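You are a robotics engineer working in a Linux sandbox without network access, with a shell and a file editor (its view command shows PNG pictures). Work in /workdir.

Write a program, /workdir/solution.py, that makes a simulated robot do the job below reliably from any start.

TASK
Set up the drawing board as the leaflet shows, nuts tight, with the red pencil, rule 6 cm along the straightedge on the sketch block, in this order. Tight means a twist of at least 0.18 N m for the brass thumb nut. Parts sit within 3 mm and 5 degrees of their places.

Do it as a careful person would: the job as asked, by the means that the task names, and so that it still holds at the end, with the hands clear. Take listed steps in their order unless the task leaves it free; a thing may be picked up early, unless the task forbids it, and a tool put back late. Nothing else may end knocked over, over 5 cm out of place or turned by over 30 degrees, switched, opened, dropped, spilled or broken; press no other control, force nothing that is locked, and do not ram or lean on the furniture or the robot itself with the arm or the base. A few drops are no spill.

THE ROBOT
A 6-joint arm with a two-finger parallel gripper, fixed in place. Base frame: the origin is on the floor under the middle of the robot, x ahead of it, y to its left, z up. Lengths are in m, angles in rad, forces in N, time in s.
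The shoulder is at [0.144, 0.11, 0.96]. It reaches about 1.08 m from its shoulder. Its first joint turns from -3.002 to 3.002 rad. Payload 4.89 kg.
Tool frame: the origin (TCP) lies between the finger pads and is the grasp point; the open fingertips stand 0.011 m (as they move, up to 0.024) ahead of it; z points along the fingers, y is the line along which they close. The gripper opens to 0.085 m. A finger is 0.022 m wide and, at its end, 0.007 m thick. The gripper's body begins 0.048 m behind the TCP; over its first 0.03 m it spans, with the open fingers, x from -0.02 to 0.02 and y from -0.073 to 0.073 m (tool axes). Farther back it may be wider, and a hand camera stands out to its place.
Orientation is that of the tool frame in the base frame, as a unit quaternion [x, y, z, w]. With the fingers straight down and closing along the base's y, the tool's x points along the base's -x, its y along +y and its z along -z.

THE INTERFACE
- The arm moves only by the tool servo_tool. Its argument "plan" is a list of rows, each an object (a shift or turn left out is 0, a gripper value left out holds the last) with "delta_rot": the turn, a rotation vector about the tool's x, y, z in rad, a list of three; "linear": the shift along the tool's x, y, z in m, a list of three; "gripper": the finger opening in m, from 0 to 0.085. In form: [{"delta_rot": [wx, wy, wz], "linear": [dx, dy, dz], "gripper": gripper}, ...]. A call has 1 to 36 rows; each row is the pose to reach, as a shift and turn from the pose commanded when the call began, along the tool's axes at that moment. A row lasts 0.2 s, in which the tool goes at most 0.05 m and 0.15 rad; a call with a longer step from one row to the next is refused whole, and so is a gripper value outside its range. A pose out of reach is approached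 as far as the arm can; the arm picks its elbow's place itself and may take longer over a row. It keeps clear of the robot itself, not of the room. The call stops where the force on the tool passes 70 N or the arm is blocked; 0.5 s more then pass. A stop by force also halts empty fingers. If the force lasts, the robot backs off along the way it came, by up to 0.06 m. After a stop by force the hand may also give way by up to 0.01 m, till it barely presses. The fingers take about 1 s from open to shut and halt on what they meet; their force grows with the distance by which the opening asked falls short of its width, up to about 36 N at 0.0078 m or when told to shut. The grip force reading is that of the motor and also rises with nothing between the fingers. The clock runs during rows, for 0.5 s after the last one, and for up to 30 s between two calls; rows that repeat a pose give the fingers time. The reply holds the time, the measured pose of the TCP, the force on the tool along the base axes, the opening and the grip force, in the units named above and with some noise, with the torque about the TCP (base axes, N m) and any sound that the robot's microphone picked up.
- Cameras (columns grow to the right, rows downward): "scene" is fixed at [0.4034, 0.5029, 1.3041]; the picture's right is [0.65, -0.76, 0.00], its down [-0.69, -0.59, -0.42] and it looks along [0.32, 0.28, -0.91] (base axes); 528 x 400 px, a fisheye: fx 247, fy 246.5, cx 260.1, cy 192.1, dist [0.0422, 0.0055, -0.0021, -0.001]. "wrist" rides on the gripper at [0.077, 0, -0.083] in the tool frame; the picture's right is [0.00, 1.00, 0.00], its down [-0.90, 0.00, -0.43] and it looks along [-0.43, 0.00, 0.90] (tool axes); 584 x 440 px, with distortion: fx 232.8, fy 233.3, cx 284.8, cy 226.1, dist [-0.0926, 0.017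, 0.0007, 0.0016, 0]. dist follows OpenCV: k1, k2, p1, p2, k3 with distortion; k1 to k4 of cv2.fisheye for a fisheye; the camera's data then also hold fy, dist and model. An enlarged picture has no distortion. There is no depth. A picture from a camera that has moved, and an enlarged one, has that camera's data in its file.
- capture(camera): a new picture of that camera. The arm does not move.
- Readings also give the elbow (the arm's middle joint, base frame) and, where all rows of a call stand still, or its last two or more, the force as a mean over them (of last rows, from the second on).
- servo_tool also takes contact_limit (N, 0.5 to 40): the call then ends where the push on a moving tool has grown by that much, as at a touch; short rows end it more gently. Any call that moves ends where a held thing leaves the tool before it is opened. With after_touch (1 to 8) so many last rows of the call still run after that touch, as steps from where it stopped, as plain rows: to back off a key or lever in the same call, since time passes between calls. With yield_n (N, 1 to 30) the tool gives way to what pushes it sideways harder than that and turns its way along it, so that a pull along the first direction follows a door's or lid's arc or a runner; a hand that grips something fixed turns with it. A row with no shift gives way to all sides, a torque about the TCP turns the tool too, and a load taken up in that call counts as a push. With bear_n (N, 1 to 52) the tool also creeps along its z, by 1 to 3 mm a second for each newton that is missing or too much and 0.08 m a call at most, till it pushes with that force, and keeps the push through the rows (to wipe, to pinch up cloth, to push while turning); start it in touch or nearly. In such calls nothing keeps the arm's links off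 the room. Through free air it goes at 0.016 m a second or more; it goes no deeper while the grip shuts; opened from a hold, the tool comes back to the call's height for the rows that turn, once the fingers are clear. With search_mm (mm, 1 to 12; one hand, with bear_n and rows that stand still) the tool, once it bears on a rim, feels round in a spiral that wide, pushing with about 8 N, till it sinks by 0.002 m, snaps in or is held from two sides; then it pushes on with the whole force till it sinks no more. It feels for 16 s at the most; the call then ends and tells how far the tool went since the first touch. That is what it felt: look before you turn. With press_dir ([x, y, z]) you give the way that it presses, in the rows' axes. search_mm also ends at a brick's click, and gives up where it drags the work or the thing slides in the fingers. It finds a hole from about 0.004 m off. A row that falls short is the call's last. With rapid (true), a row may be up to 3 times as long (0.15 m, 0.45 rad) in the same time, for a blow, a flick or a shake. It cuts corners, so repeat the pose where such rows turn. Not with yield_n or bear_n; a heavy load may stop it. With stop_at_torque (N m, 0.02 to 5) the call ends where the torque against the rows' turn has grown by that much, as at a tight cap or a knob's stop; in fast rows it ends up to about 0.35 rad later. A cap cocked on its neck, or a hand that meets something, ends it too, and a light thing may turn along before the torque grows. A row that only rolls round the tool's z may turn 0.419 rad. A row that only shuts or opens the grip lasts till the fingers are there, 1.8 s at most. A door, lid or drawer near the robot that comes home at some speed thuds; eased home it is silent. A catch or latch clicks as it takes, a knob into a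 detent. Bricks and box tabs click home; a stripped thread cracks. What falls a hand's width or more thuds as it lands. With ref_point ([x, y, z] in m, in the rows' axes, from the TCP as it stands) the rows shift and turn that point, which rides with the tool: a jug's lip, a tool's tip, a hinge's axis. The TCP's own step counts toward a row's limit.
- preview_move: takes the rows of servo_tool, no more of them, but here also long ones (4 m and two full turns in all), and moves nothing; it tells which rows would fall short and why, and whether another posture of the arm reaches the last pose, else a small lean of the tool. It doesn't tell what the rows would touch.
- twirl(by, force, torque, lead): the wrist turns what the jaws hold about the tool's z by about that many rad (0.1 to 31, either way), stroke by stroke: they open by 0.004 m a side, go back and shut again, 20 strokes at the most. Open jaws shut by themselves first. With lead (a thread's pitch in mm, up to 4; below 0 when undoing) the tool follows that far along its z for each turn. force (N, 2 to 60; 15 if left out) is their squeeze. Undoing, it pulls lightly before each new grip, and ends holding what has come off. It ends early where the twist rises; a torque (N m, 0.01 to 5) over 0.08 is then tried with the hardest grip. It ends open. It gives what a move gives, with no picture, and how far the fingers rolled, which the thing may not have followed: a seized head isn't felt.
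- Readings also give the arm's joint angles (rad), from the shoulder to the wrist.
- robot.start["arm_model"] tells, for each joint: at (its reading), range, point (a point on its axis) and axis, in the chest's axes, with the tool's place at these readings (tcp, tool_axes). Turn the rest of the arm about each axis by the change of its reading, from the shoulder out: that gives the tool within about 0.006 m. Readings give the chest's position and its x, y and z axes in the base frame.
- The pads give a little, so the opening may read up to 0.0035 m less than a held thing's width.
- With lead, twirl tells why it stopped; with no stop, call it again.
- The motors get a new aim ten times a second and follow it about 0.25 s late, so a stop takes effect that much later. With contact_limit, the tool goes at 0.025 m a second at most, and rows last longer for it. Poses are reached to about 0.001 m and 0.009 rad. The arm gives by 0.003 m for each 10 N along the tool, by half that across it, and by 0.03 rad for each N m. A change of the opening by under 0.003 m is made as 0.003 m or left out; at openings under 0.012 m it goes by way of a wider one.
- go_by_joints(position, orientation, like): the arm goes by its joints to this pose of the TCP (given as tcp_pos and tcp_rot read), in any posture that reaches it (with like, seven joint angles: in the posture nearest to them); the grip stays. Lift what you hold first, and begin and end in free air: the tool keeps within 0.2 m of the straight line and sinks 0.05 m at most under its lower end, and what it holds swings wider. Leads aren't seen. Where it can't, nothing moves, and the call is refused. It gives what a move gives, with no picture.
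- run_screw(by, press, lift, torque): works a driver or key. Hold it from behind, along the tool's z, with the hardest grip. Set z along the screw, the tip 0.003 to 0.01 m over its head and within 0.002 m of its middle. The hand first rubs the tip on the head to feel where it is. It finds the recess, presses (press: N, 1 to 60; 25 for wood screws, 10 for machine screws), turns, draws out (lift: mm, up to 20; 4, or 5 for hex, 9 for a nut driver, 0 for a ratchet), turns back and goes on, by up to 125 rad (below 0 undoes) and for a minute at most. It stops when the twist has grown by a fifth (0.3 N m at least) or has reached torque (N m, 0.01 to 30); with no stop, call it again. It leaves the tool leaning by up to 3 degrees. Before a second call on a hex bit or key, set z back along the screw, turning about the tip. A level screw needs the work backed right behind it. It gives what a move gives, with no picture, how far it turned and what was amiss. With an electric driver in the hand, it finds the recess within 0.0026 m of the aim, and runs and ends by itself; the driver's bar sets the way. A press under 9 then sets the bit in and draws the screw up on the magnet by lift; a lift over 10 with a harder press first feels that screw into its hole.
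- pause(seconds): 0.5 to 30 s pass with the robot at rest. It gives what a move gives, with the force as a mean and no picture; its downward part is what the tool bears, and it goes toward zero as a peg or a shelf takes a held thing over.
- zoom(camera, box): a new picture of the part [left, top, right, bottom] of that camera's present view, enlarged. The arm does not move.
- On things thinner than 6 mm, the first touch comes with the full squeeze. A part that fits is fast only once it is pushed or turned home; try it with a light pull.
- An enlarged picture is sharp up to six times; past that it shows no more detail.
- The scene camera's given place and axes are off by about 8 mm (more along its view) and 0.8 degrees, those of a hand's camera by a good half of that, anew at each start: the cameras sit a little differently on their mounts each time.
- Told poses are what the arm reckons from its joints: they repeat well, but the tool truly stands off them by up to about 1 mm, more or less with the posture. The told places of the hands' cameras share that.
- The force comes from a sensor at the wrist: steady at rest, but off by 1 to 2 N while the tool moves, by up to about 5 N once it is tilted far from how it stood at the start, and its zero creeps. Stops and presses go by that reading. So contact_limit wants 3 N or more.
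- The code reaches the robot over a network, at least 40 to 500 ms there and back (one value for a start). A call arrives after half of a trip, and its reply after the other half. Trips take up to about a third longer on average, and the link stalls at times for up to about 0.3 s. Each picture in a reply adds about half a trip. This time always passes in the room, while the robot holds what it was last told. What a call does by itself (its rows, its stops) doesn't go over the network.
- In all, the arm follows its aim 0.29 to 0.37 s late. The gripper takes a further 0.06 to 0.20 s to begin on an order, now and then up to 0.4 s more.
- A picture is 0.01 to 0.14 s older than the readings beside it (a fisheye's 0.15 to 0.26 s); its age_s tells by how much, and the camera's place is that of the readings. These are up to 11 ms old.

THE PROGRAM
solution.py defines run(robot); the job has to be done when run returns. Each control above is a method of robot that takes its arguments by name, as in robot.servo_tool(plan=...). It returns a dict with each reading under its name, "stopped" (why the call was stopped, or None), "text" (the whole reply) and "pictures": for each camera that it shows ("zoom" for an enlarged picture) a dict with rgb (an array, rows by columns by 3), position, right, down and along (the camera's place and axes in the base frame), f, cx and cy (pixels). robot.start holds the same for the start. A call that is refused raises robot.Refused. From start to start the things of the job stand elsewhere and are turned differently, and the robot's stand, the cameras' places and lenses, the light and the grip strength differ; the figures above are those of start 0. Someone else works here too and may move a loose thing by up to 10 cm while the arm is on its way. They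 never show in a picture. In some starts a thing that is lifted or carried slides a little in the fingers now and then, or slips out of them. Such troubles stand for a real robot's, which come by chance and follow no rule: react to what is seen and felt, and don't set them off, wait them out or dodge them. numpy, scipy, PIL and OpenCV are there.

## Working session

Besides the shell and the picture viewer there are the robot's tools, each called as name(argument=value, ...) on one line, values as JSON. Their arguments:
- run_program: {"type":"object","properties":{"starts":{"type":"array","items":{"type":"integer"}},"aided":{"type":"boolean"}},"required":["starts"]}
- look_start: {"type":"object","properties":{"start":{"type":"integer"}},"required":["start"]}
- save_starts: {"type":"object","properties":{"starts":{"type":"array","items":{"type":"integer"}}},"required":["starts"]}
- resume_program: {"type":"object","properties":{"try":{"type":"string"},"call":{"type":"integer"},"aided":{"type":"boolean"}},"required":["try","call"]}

Start 0 reads:
time: 0.0
tcp_pos: [0.5385, -0.197, 1.0374]
tcp_rot: [-0.001, 1.0, 0.0, 0.0]
wrist_force: [0.0, 0.0, 0.0]
ft_torque: [0.0, 0.0, 0.0]
grip_width: 0.0852
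grasp_force: 0.1
joint angles: [-0.653, 0.052, 0.0, 1.789, 1.841, 1.571, -0.654]
elbow: [0.082, -0.0079, 1.384]
chest position: [-0.0001, 0.0001, 0.9601]
chest axes: [[1.0, 0.0, 0.0], [0.0, 1.0, 0.0], [0.0, 0.0, 1.0]]
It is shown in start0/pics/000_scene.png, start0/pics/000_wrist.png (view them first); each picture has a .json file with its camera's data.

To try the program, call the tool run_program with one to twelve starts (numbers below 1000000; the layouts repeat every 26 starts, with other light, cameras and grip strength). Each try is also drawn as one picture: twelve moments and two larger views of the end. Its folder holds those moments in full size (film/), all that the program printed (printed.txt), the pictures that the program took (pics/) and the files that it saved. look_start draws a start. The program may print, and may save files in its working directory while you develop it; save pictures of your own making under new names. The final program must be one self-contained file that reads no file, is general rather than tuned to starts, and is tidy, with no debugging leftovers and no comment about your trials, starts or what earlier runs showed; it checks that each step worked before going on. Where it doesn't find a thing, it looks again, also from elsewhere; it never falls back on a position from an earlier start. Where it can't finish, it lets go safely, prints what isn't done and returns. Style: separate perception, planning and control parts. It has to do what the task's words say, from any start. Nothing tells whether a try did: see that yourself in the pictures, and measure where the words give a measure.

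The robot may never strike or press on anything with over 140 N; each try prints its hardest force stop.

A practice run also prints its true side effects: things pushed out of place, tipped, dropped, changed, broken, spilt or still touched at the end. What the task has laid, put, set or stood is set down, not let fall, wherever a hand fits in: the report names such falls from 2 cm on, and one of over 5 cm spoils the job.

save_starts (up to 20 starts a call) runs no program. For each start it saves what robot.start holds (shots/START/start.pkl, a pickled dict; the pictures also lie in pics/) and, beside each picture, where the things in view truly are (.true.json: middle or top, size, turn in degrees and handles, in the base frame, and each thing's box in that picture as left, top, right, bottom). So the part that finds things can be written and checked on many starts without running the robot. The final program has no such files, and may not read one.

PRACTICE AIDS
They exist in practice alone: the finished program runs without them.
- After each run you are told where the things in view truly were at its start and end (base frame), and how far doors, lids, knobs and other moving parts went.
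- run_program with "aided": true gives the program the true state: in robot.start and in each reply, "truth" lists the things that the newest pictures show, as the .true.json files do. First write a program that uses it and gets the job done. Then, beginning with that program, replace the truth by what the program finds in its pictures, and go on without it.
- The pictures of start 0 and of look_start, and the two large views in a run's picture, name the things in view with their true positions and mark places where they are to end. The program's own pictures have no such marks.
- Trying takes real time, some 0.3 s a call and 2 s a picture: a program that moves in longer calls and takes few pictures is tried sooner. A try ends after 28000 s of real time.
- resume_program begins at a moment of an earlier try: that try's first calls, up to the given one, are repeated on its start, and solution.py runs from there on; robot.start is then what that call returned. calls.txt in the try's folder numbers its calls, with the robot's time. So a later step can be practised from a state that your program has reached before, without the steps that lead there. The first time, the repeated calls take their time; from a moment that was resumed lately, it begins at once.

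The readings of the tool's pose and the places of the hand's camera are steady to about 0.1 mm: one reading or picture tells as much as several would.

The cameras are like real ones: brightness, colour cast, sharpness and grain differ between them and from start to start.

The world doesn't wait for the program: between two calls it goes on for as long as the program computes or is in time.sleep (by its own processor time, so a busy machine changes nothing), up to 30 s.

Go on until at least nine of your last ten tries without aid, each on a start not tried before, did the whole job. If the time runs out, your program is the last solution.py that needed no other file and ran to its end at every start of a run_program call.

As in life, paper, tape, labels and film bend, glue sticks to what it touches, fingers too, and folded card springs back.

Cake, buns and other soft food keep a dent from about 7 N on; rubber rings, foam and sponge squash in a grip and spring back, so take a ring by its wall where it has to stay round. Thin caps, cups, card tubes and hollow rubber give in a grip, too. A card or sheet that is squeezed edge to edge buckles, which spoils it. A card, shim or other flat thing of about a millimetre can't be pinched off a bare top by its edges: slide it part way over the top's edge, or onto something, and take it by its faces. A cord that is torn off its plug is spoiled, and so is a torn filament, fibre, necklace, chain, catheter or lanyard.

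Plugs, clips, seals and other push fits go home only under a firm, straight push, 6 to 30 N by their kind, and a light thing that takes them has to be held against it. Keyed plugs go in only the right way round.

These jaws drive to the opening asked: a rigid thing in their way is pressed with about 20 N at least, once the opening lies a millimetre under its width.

```bash
cd /workdir; ls -laR . | head -50; cat start0/pics/*.json; nproc; free -g; python3 --version
```

```text
.:
total 16
drwxr-xr-x  4 agent agent 4096 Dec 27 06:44 .
drwxr-xr-x 22 root  root  4096 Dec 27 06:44 ..
drwxr-xr-x  2 agent agent 4096 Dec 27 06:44 pics
drwxr-xr-x  3 agent agent 4096 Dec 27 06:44 start0

./pics:
total 8
drwxr-xr-x 2 agent agent 4096 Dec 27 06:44 .
drwxr-xr-x 4 agent agent 4096 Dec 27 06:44 ..

./start0:
total 12
drwxr-xr-x 3 agent agent 4096 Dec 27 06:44 .
drwxr-xr-x 4 agent agent 4096 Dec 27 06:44 ..
drwxr-xr-x 2 agent agent 4096 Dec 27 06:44 pics

./start0/pics:
total 652
drwxr-xr-x 2 agent agent   4096 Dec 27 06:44 .
drwxr-xr-x 3 agent agent   4096 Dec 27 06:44 ..
-rw-r--r-- 1 agent agent    274 Jan  1  1970 000_scene.json
-rw-r--r-- 1 agent agent 307827 Jan  1  1970 000_scene.png
-rw-r--r-- 1 agent agent    273 Jan  1  1970 000_wrist.json
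-rw-r--r-- 1 agent agent 335931 Jan  1  1970 000_wrist.png
{"position": [0.4034, 0.5029, 1.3041], "right": [0.6539, -0.7566, 0.0], "down": [-0.6857, -0.5927, -0.4224], "along": [0.3196, 0.2762, -0.9064], "f": 247.0, "cx": 260.1, "cy": 192.1, "fy": 246.5, "dist": [0.0422, 0.0055, -0.0021, -0.001], "model": "fisheye", "age_s": 0.227}{"position": [0.4616, -0.1967, 1.1208], "right": [-0.0013, 1.0, 0.0013], "down": [0.9027, 0.0005, 0.4303], "along": [0.4303, 0.0017, -0.9027], "f": 232.8, "cx": 284.8, "cy": 226.1, "fy": 233.3, "dist": [-0.0926, 0.017, 0.0007, 0.0016, 0], "model": "radial", "age_s": 0.042}2
               total        used        free      shared  buff/cache   available
Mem:               3           0           3           0           0           3
Swap:              0           0           0
Python 3.13.15
```

View /workdir/start0/pics/000_scene.png

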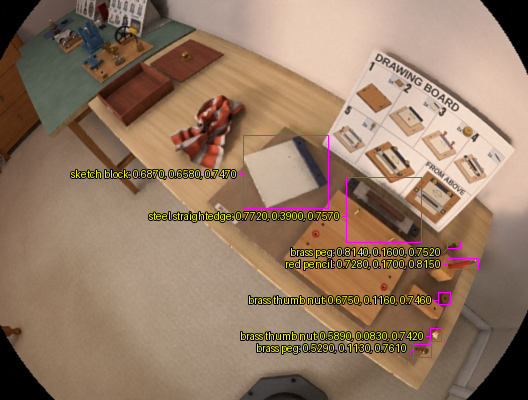

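View /workdir/start0/pics/000_wrist.png

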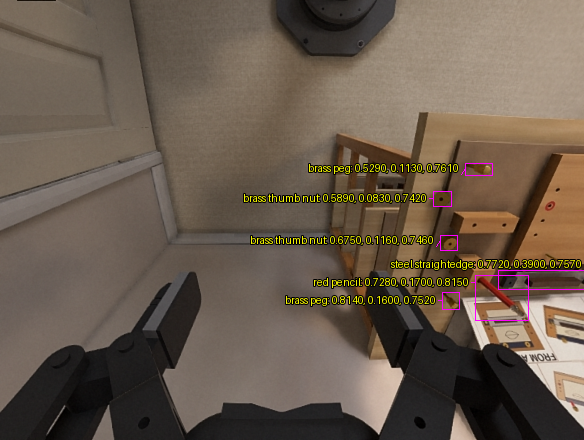

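```bash
cd /workdir; cat > solution.py <<'E'
import numpy as np
def run(robot):
    s=robot.start
    for k,v in s.items():
        if k!='pictures': print(k, v)
    for box in ([320,40,500,240],[350,50,430,130],[400,70,480,150],[420,120,500,200],[325,105,405,185],[360,130,440,210],[400,160,480,240],[290,170,450,330],[230,120,350,220],[390,230,490,370]):
        r=robot.zoom(camera='scene',box=box)
        print({k:(v.shape if k=='rgb' else v) for k,v in r['pictures']['zoom'].items()})
    print(r['text'])
E
```

```text
(no output)
```

run_program(starts=[0], aided=true)

```text
start 0: the program ran to its end; ended at 1 s after 10 calls; force stops 0; side effects: none; picture: runs/001_start0/film.png
truly, at the start (base frame, m): sketch block middle [0.687, 0.658, 0.747], turned -117.0 degrees; steel straightedge middle [0.772, 0.39, 0.757], turned -90.0 degrees; brass peg middle [0.814, 0.16, 0.752], turned 96.0 degrees; brass peg middle [0.529, 0.113, 0.761], turned 155.0 degrees; brass thumb nut middle [0.589, 0.083, 0.742], turned -173.0 degrees; brass thumb nut middle [0.675, 0.116, 0.746], turned -171.0 degrees; red pencil middle [0.728, 0.17, 0.815], turned -90.0 degrees
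truly, at the end (base frame, m): sketch block middle [0.687, 0.658, 0.747], turned -117.0 degrees; steel straightedge middle [0.772, 0.39, 0.757], turned -90.0 degrees; brass peg middle [0.814, 0.16, 0.752], turned 96.0 degrees; brass peg middle [0.529, 0.113, 0.761], turned 155.0 degrees; brass thumb nut middle [0.589, 0.083, 0.742], turned -173.0 degrees; brass thumb nut middle [0.675, 0.116, 0.746], turned -171.0 degrees; red pencil middle [0.728, 0.17, 0.815], turned -90.0 degrees
-0.5927, -0.4224]), 'along': array([ 0.3196,  0.2762, -0.9064]), 'f': 382.2, 'cx': -95.6, 'cy': 409.2, 'age_s': 0.23, 'rgb': (528, 528, 3)}
{'position': array([0.4034, 0.5029, 1.3041]), 'right': array([ 0.6539, -0.7566,  0.    ]), 'down': array([-0.6857, -0.5927, -0.4224]), 'along': array([ 0.3196,  0.2762, -0.9064]), 'f': 1017.1, 'cx': -393.1, 'cy': 785.5, 'age_s': 0.229, 'rgb': (528, 528, 3)}
{'position': array([0.4034, 0.5029, 1.3041]), 'right': array([ 0.6539, -0.7566,  0.    ]), 'down': array([-0.6857, -0.5927, -0.4224]), 'along': array([ 0.3196,  0.2762, -0.9064]), 'f': 795.9, 'cx': -502.7, 'cy': 626.3, 'age_s': 0.229, 'rgb': (528, 528, 3)}
{'position': array([0.4034, 0.5029, 1.3041]), 'right': array([ 0.6539, -0.7566,  0.    ]), 'down': array([-0.6857, -0.5927, -0.4224]), 'along': array([ 0.3196,  0.2762, -0.9064]), 'f': 790.0, 'cx': -583.6, 'cy': 413.6, 'age_s': 0.252, 'rgb': (528, 528, 3)}
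{'position': array([0.4034, 0.5029, 1.3041]), 'right': array([ 0.6539, -0.7566,  0.    ]), 'down': array([-0.6857, -0.5927, -0.4224]), 'along': array([ 0.3196,  0.2762, -0.9064]), 'f': 1278.9, 'cx': -343.0, 'cy': 544.8, 'age_s': 0.241, 'rgb': (528, 528, 3)}
{'position': array([0.4034, 0.5029, 1.3041]), 'right': array([ 0.6539, -0.7566,  0.    ]), 'down': array([-0.6857, -0.5927, -0.4224]), 'along': array([ 0.3196,  0.2762, -0.9064]), 'f': 1151.7, 'cx': -490.1, 'cy': 390.2, 'age_s': 0.231, 'rgb': (528, 528, 3)}
{'position': array([0.4034, 0.5029, 1.3041]), 'right': array([ 0.6539, -0.7566,  0.    ]), 'down': array([-0.6857, -0.5927, -0.4224]), 'along': array([ 0.3196,  0.2762, -0.9064]), 'f': 946.0, 'cx': -591.7, 'cy': 222.8, 'age_s': 0.254, 'rgb': (528, 528, 3)}
{'position': array([0.4034, 0.5029, 1.3041]), 'right': array([ 0.6539, -0.7566,  0.    ]), 'down': array([-0.6857, -0.5927, -0.4224]), 'along': array([ 0.3196,  0.2762, -0.9064]), 'f': 566.2, 'cx': -69.2, 'cy': 77.5, 'age_s': 0.243, 'rgb': (528, 528, 3)}
{'position': array([0.4034, 0.5029, 1.3041]), 'right': array([ 0.6539, -0.7566,  0.    ]), 'down': array([-0.6857, -0.5927, -0.4224]), 'along': array([ 0.3196,  0.2762, -0.9064]), 'f': 1026.1, 'cx': 128.8, 'cy': 363.5, 'age_s': 0.243, 'rgb': (528, 528, 3)}
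{'position': array([0.4034, 0.5029, 1.3041]), 'right': array([ 0.6539, -0.7566,  0.    ]), 'down': array([-0.6857, -0.5927, -0.4224]), 'along': array([ 0.3196,  0.2762, -0.9064]), 'f': 485.8, 'cx': -269.7, 'cy': -82.2, 'age_s': 0.232, 'rgb': (528, 528, 3)}
1.97 times; it has an f, cx and cy of its own
```

save_starts(starts=[0,1,2,3,4,5,6,7,8,9,10,11,12])

```text
shots/0: start.pkl, pics/000_scene.true.json, pics/000_wrist.true.json
shots/1: start.pkl, pics/000_scene.true.json, pics/000_wrist.true.json
shots/2: start.pkl, pics/000_scene.true.json, pics/000_wrist.true.json
shots/3: start.pkl, pics/000_scene.true.json, pics/000_wrist.true.json
shots/4: start.pkl, pics/000_scene.true.json, pics/000_wrist.true.json
shots/5: start.pkl, pics/000_scene.true.json, pics/000_wrist.true.json
shots/6: start.pkl, pics/000_scene.true.json, pics/000_wrist.true.json
shots/7: start.pkl, pics/000_scene.true.json, pics/000_wrist.true.json
shots/8: start.pkl, pics/000_scene.true.json, pics/000_wrist.true.json
shots/9: start.pkl, pics/000_scene.true.json, pics/000_wrist.true.json
shots/10: start.pkl, pics/000_scene.true.json, pics/000_wrist.true.json
shots/11: start.pkl, pics/000_scene.true.json, pics/000_wrist.true.json
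shots/12: start.pkl, pics/000_scene.true.json, pics/000_wrist.true.json
```

```bash
cd /workdir; ls -R runs/001_start0; head -c 7000 runs/001_start0/printed.txt; cat shots/0/pics/000_scene.true.json
```

```text
runs/001_start0:
calls.txt
film
film.png
pics
printed.txt
solution.py

runs/001_start0/film:
00_0s.png
01_0s.png
02_0s.png
03_0s.png
04_0s.png
05_0s.png
06_1s.png
07_1s.png
08_1s.png
09_1s.png
10_1s.png
11_1s.png

runs/001_start0/pics:
000_scene.json
000_scene.png
000_wrist.json
000_wrist.png
001_zoom.json
001_zoom.png
002_zoom.json
002_zoom.png
003_zoom.json
003_zoom.png
004_zoom.json
004_zoom.png
005_zoom.json
005_zoom.png
006_zoom.json
006_zoom.png
007_zoom.json
007_zoom.png
008_zoom.json
008_zoom.png
009_zoom.json
009_zoom.png
010_zoom.json
010_zoom.png
stopped None
text time: 0.0
tcp_pos: [0.5385, -0.197, 1.0374]
tcp_rot: [-0.001, 1.0, 0.0, 0.0]
wrist_force: [0.0, 0.0, 0.0]
ft_torque: [0.0, 0.0, 0.0]
grip_width: 0.0852
grasp_force: 0.1
joint angles: [-0.653, 0.052, 0.0, 1.789, 1.841, 1.571, -0.654]
elbow: [0.082, -0.0079, 1.384]
chest position: [-0.0001, 0.0001, 0.9601]
chest axes: [[1.0, 0.0, 0.0], [0.0, 1.0, 0.0], [0.0, 0.0, 1.0]]
time 0.0
tcp_pos [0.5385, -0.197, 1.0374]
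tcp_rot [-0.001, 1.0, 0.0, 0.0]
wrist_force [0.0, 0.0, 0.0]
ft_torque [0.0, 0.0, 0.0]
grip_width 0.0852
grasp_force 0.1
joint angles [-0.653, 0.052, 0.0, 1.789, 1.841, 1.571, -0.654]
elbow [0.082, -0.0079, 1.384]
chest position [-0.0001, 0.0001, 0.9601]
chest axes [[1.0, 0.0, 0.0], [0.0, 1.0, 0.0], [0.0, 0.0, 1.0]]
truth [{'name': 'sketch block', 'centre': [0.687, 0.658, 0.747], 'size': [0.16, 0.17, 0.016], 'yaw': -117.0, 'tilt': 0, 'foot_top_z': [0.739, 0.755]}, {'name': 'steel straightedge', 'centre': [0.772, 0.39, 0.757], 'size': [0.232, 0.044, 0.02], 'yaw': -90.0, 'tilt': 0, 'foot_top_z': [0.747, 0.767]}, {'name': 'brass peg', 'centre': [0.814, 0.16, 0.752], 'size': [0.015, 0.015, 0.045], 'yaw': 96.0, 'tilt': 0, 'foot_top_z': [0.73, 0.775]}, {'name': 'brass peg', 'centre': [0.529, 0.113, 0.761], 'size': [0.015, 0.015, 0.045], 'yaw': 155.0, 'tilt': 0, 'foot_top_z': [0.739, 0.784]}, {'name': 'brass thumb nut', 'centre': [0.589, 0.083, 0.742], 'size': [0.026, 0.026, 0.015], 'yaw': -173.0, 'tilt': 50, 'foot_top_z': [0.726, 0.758]}, {'name': 'brass thumb nut', 'centre': [0.675, 0.116, 0.746], 'size': [0.026, 0.026, 0.015], 'yaw': -171.0, 'tilt': 0, 'foot_top_z': [0.739, 0.754]}, {'name': 'red pencil', 'centre': [0.728, 0.17, 0.815], 'size': [0.011, 0.011, 0.145], 'yaw': -90.0, 'tilt': 2, 'foot_top_z': [0.743, 0.888]}]
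arm_model {'at': [-0.65206, 0.05201, 0.0, 1.78966, 1.84132, 1.57097, -0.6538], 'range': [[-2.96706, 2.96706], [-1.65806, 1.95477], [0.0, 0.0], [0.03491, 2.86234], [-1.15192, 4.76475], [-2.96706, 2.96706], [-3.05433, 3.05433]], 'point': [[0.06, 0.0, 0.0], [0.1438, 0.1097, 0.0], [0.1438, 0.1097, 0.0], [0.0818, -0.0078, 0.4244], [0.382, -0.2371, 0.3196], [0.4591, -0.1361, 0.3196], [0.5385, -0.1968, 0.2195]], 'axis': [[0.0, 0.0, 1.0], [0.6069, 0.7948, 0.0], [0.0, 0.0, 0.0], [0.6069, 0.7948, 0.0], [-0.6069, -0.7948, 0.0], [-0.7948, 0.6069, 0.0004], [-0.0004, 0.0, -1.0]], 'slides': [False, False, False, False, False, False, False], 'tcp': [0.5385, -0.1968, 0.0775], 'tool_axes': [[-1.0, -0.0016, 0.0004], [-0.0016, 1.0, 0.0], [-0.0004, 0.0, -1.0]]}
{'position': array([0.4034, 0.5029, 1.3041]), 'right': array([ 0.6539, -0.7566,  0.    ]), 'down': array([-0.6857, -0.5927, -0.4224]), 'along': array([ 0.3196,  0.2762, -0.9064]), 'f': 382.2, 'cx': -95.6, 'cy': 409.2, 'age_s': 0.23, 'rgb': (528, 528, 3)}
{'position': array([0.4034, 0.5029, 1.3041]), 'right': array([ 0.6539, -0.7566,  0.    ]), 'down': array([-0.6857, -0.5927, -0.4224]), 'along': array([ 0.3196,  0.2762, -0.9064]), 'f': 1017.1, 'cx': -393.1, 'cy': 785.5, 'age_s': 0.229, 'rgb': (528, 528, 3)}
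{'position': array([0.4034, 0.5029, 1.3041]), 'right': array([ 0.6539, -0.7566,  0.    ]), 'down': array([-0.6857, -0.5927, -0.4224]), 'along': array([ 0.3196,  0.2762, -0.9064]), 'f': 795.9, 'cx': -502.7, 'cy': 626.3, 'age_s': 0.229, 'rgb': (528, 528, 3)}
{'position': array([0.4034, 0.5029, 1.3041]), 'right': array([ 0.6539, -0.7566,  0.    ]), 'down': array([-0.6857, -0.5927, -0.4224]), 'along': array([ 0.3196,  0.2762, -0.9064]), 'f': 790.0, 'cx': -583.6, 'cy': 413.6, 'age_s': 0.252, 'rgb': (528, 528, 3)}
{'position': array([0.4034, 0.5029, 1.3041]), 'right': array([ 0.6539, -0.7566,  0.    ]), 'down': array([-0.6857, -0.5927, -0.4224]), 'along': array([ 0.3196,  0.2762, -0.9064]), 'f': 1278.9, 'cx': -343.0, 'cy': 544.8, 'age_s': 0.241, 'rgb': (528, 528, 3)}
{'position': array([0.4034, 0.5029, 1.3041]), 'right': array([ 0.6539, -0.7566,  0.    ]), 'down': array([-0.6857, -0.5927, -0.4224]), 'along': array([ 0.3196,  0.2762, -0.9064]), 'f': 1151.7, 'cx': -490.1, 'cy': 390.2, 'age_s': 0.231, 'rgb': (528, 528, 3)}
{'position': array([0.4034, 0.5029, 1.3041]), 'right': array([ 0.6539, -0.7566,  0.    ]), 'down': array([-0.6857, -0.5927, -0.4224]), 'along': array([ 0.3196,  0.2762, -0.9064]), 'f': 946.0, 'cx': -591.7, 'cy': 222.8, 'age_s': 0.254, 'rgb': (528, 528, 3)}
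{'position': array([0.4034, 0.5029, 1.3041]), 'right': array([ 0.6539, -0.7566,  0.    ]), 'down': array([-0.6857, -0.5927, -0.4224]), 'along': array([ 0.3196,  0.2762, -0.9064]), 'f': 566.2, 'cx': -69.2, 'cy': 77.5, 'age_s': 0.243, 'rgb': (528, 528, 3)}
{'position': array([0.4034, 0.5029, 1.3041]), 'right': array([ 0.6539, -0.7566,  0.    ]), 'down': array([-0.6857, -0.5927, -0.4224]), 'along': array([ 0.3196,  0.2762, -0.9064]), 'f': 1026.1, 'cx': 128.8, 'cy': 363.5, 'age_s': 0.243, 'rgb': (528, 528, 3)}
{'position': array([0.4034, 0.5029, 1.3041]), 'right': array([ 0.6539, -0.7566,  0.    ]), 'down': array([-0.6857, -0.5927, -0.4224]), 'along': array([ 0.3196,  0.2762, -0.9064]), 'f': 485.8, 'cx': -269.7, 'cy': -82.2, 'age_s': 0.232, 'rgb': (528, 528, 3)}
1.97 times; it has an f, cx and cy of its own
{"time_s": 0.0, "things": [{"name": "sketch block", "centre": [0.687, 0.658, 0.747], "size": [0.16, 0.17, 0.016], "yaw": -117.0, "tilt": 0, "foot_top_z": [0.739, 0.755], "box": [243, 135, 328, 208]}, {"name": "steel straightedge", "centre": [0.772, 0.39, 0.757], "size": [0.232, 0.044, 0.02], "yaw": -90.0, "tilt": 0, "foot_top_z": [0.747, 0.767], "box": [346, 177, 421, 242]}, {"name": "brass peg", "centre": [0.814, 0.16, 0.752], "size": [0.015, 0.015, 0.045], "yaw": 96.0, "tilt": 0, "foot_top_z": [0.73, 0.775], "box": [447, 241, 460, 248]}, {"name": "brass peg", "centre": [0.529, 0.113, 0.761], "size": [0.015, 0.015, 0.045], "yaw": 155.0, "tilt": 0, "foot_top_z": [0.739, 0.784], "box": [413, 344, 431, 357]}, {"name": "brass thumb nut", "centre": [0.589, 0.083, 0.742], "size": [0.026, 0.026, 0.015], "yaw": -173.0, "tilt": 50, "foot_top_z": [0.726, 0.758], "box": [430, 328, 441, 341]}, {"name": "brass thumb nut", "centre": [0.675, 0.116, 0.746], "size": [0.026, 0.026, 0.015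], "yaw": -171.0, "tilt": 0, "foot_top_z": [0.739, 0.754], "box": [438, 292, 450, 304]}, {"name": "red pencil", "centre": [0.728, 0.17, 0.815], "size": [0.011, 0.011, 0.145], "yaw": -90.0, "tilt": 2, "foot_top_z": [0.743, 0.888], "box": [447, 258, 478, 269]}]}
```

View /workdir/runs/001_start0/film.png

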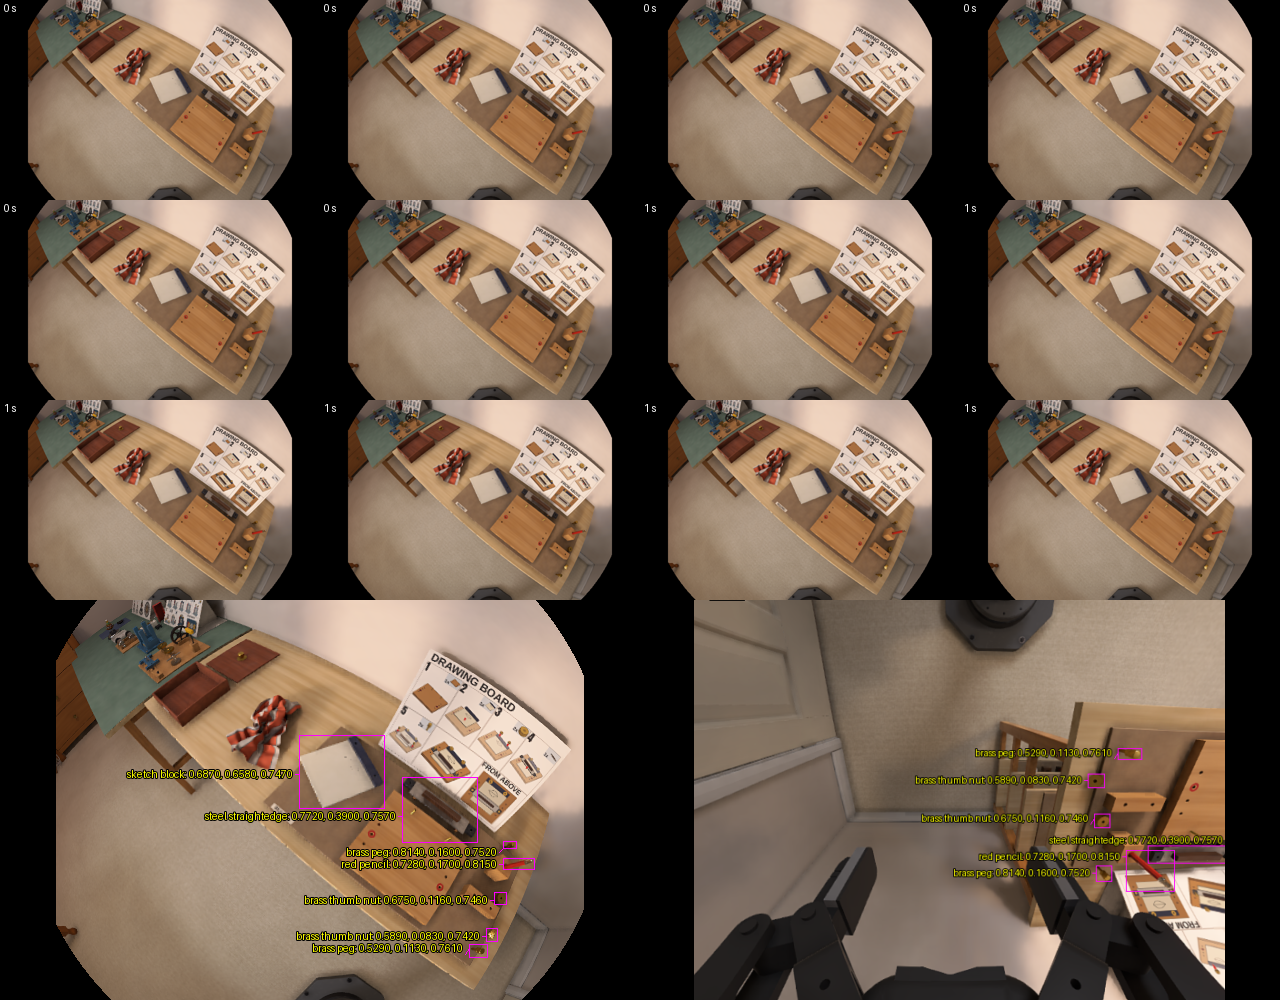

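View /workdir/runs/001_start0/pics/001_zoom.png

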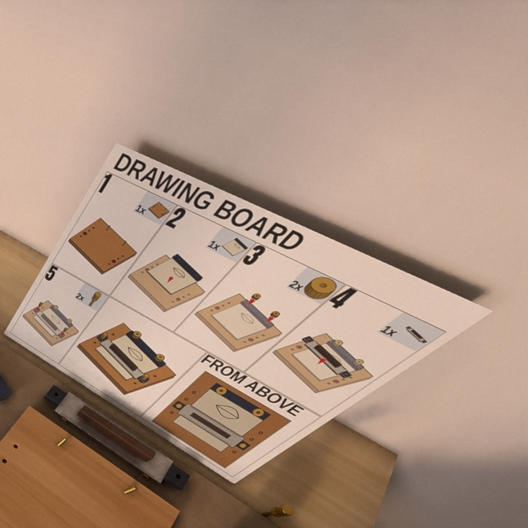

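```bash
cd /workdir; mkdir -p tmp; cat > mont.py <<'E'
import sys
from PIL import Image
def mont(files,out,cols=2,scale=1.0):
    ims=[Image.open(f).convert('RGB') for f in files]
    ims=[i.resize((int(i.width*scale),int(i.height*scale)),Image.LANCZOS) for i in ims]
    w=max(i.width for i in ims);h=max(i.height for i in ims)
    rows=(len(ims)+cols-1)//cols
    M=Image.new('RGB',(w*cols,h*rows))
    for k,i in enumerate(ims): M.paste(i,((k%cols)*w,(k//cols)*h))
    M.save(out)
if __name__=='__main__':
    mont(sys.argv[4:],sys.argv[1],int(sys.argv[2]),float(sys.argv[3]))
E
python3 mont.py tmp/a.png 3 1 runs/001_start0/pics/00[2-7]_zoom.png;python3 mont.py tmp/b.png 3 1 runs/001_start0/pics/00[89]_zoom.png runs/001_start0/pics/010_zoom.png
```

```text
(no output)
```

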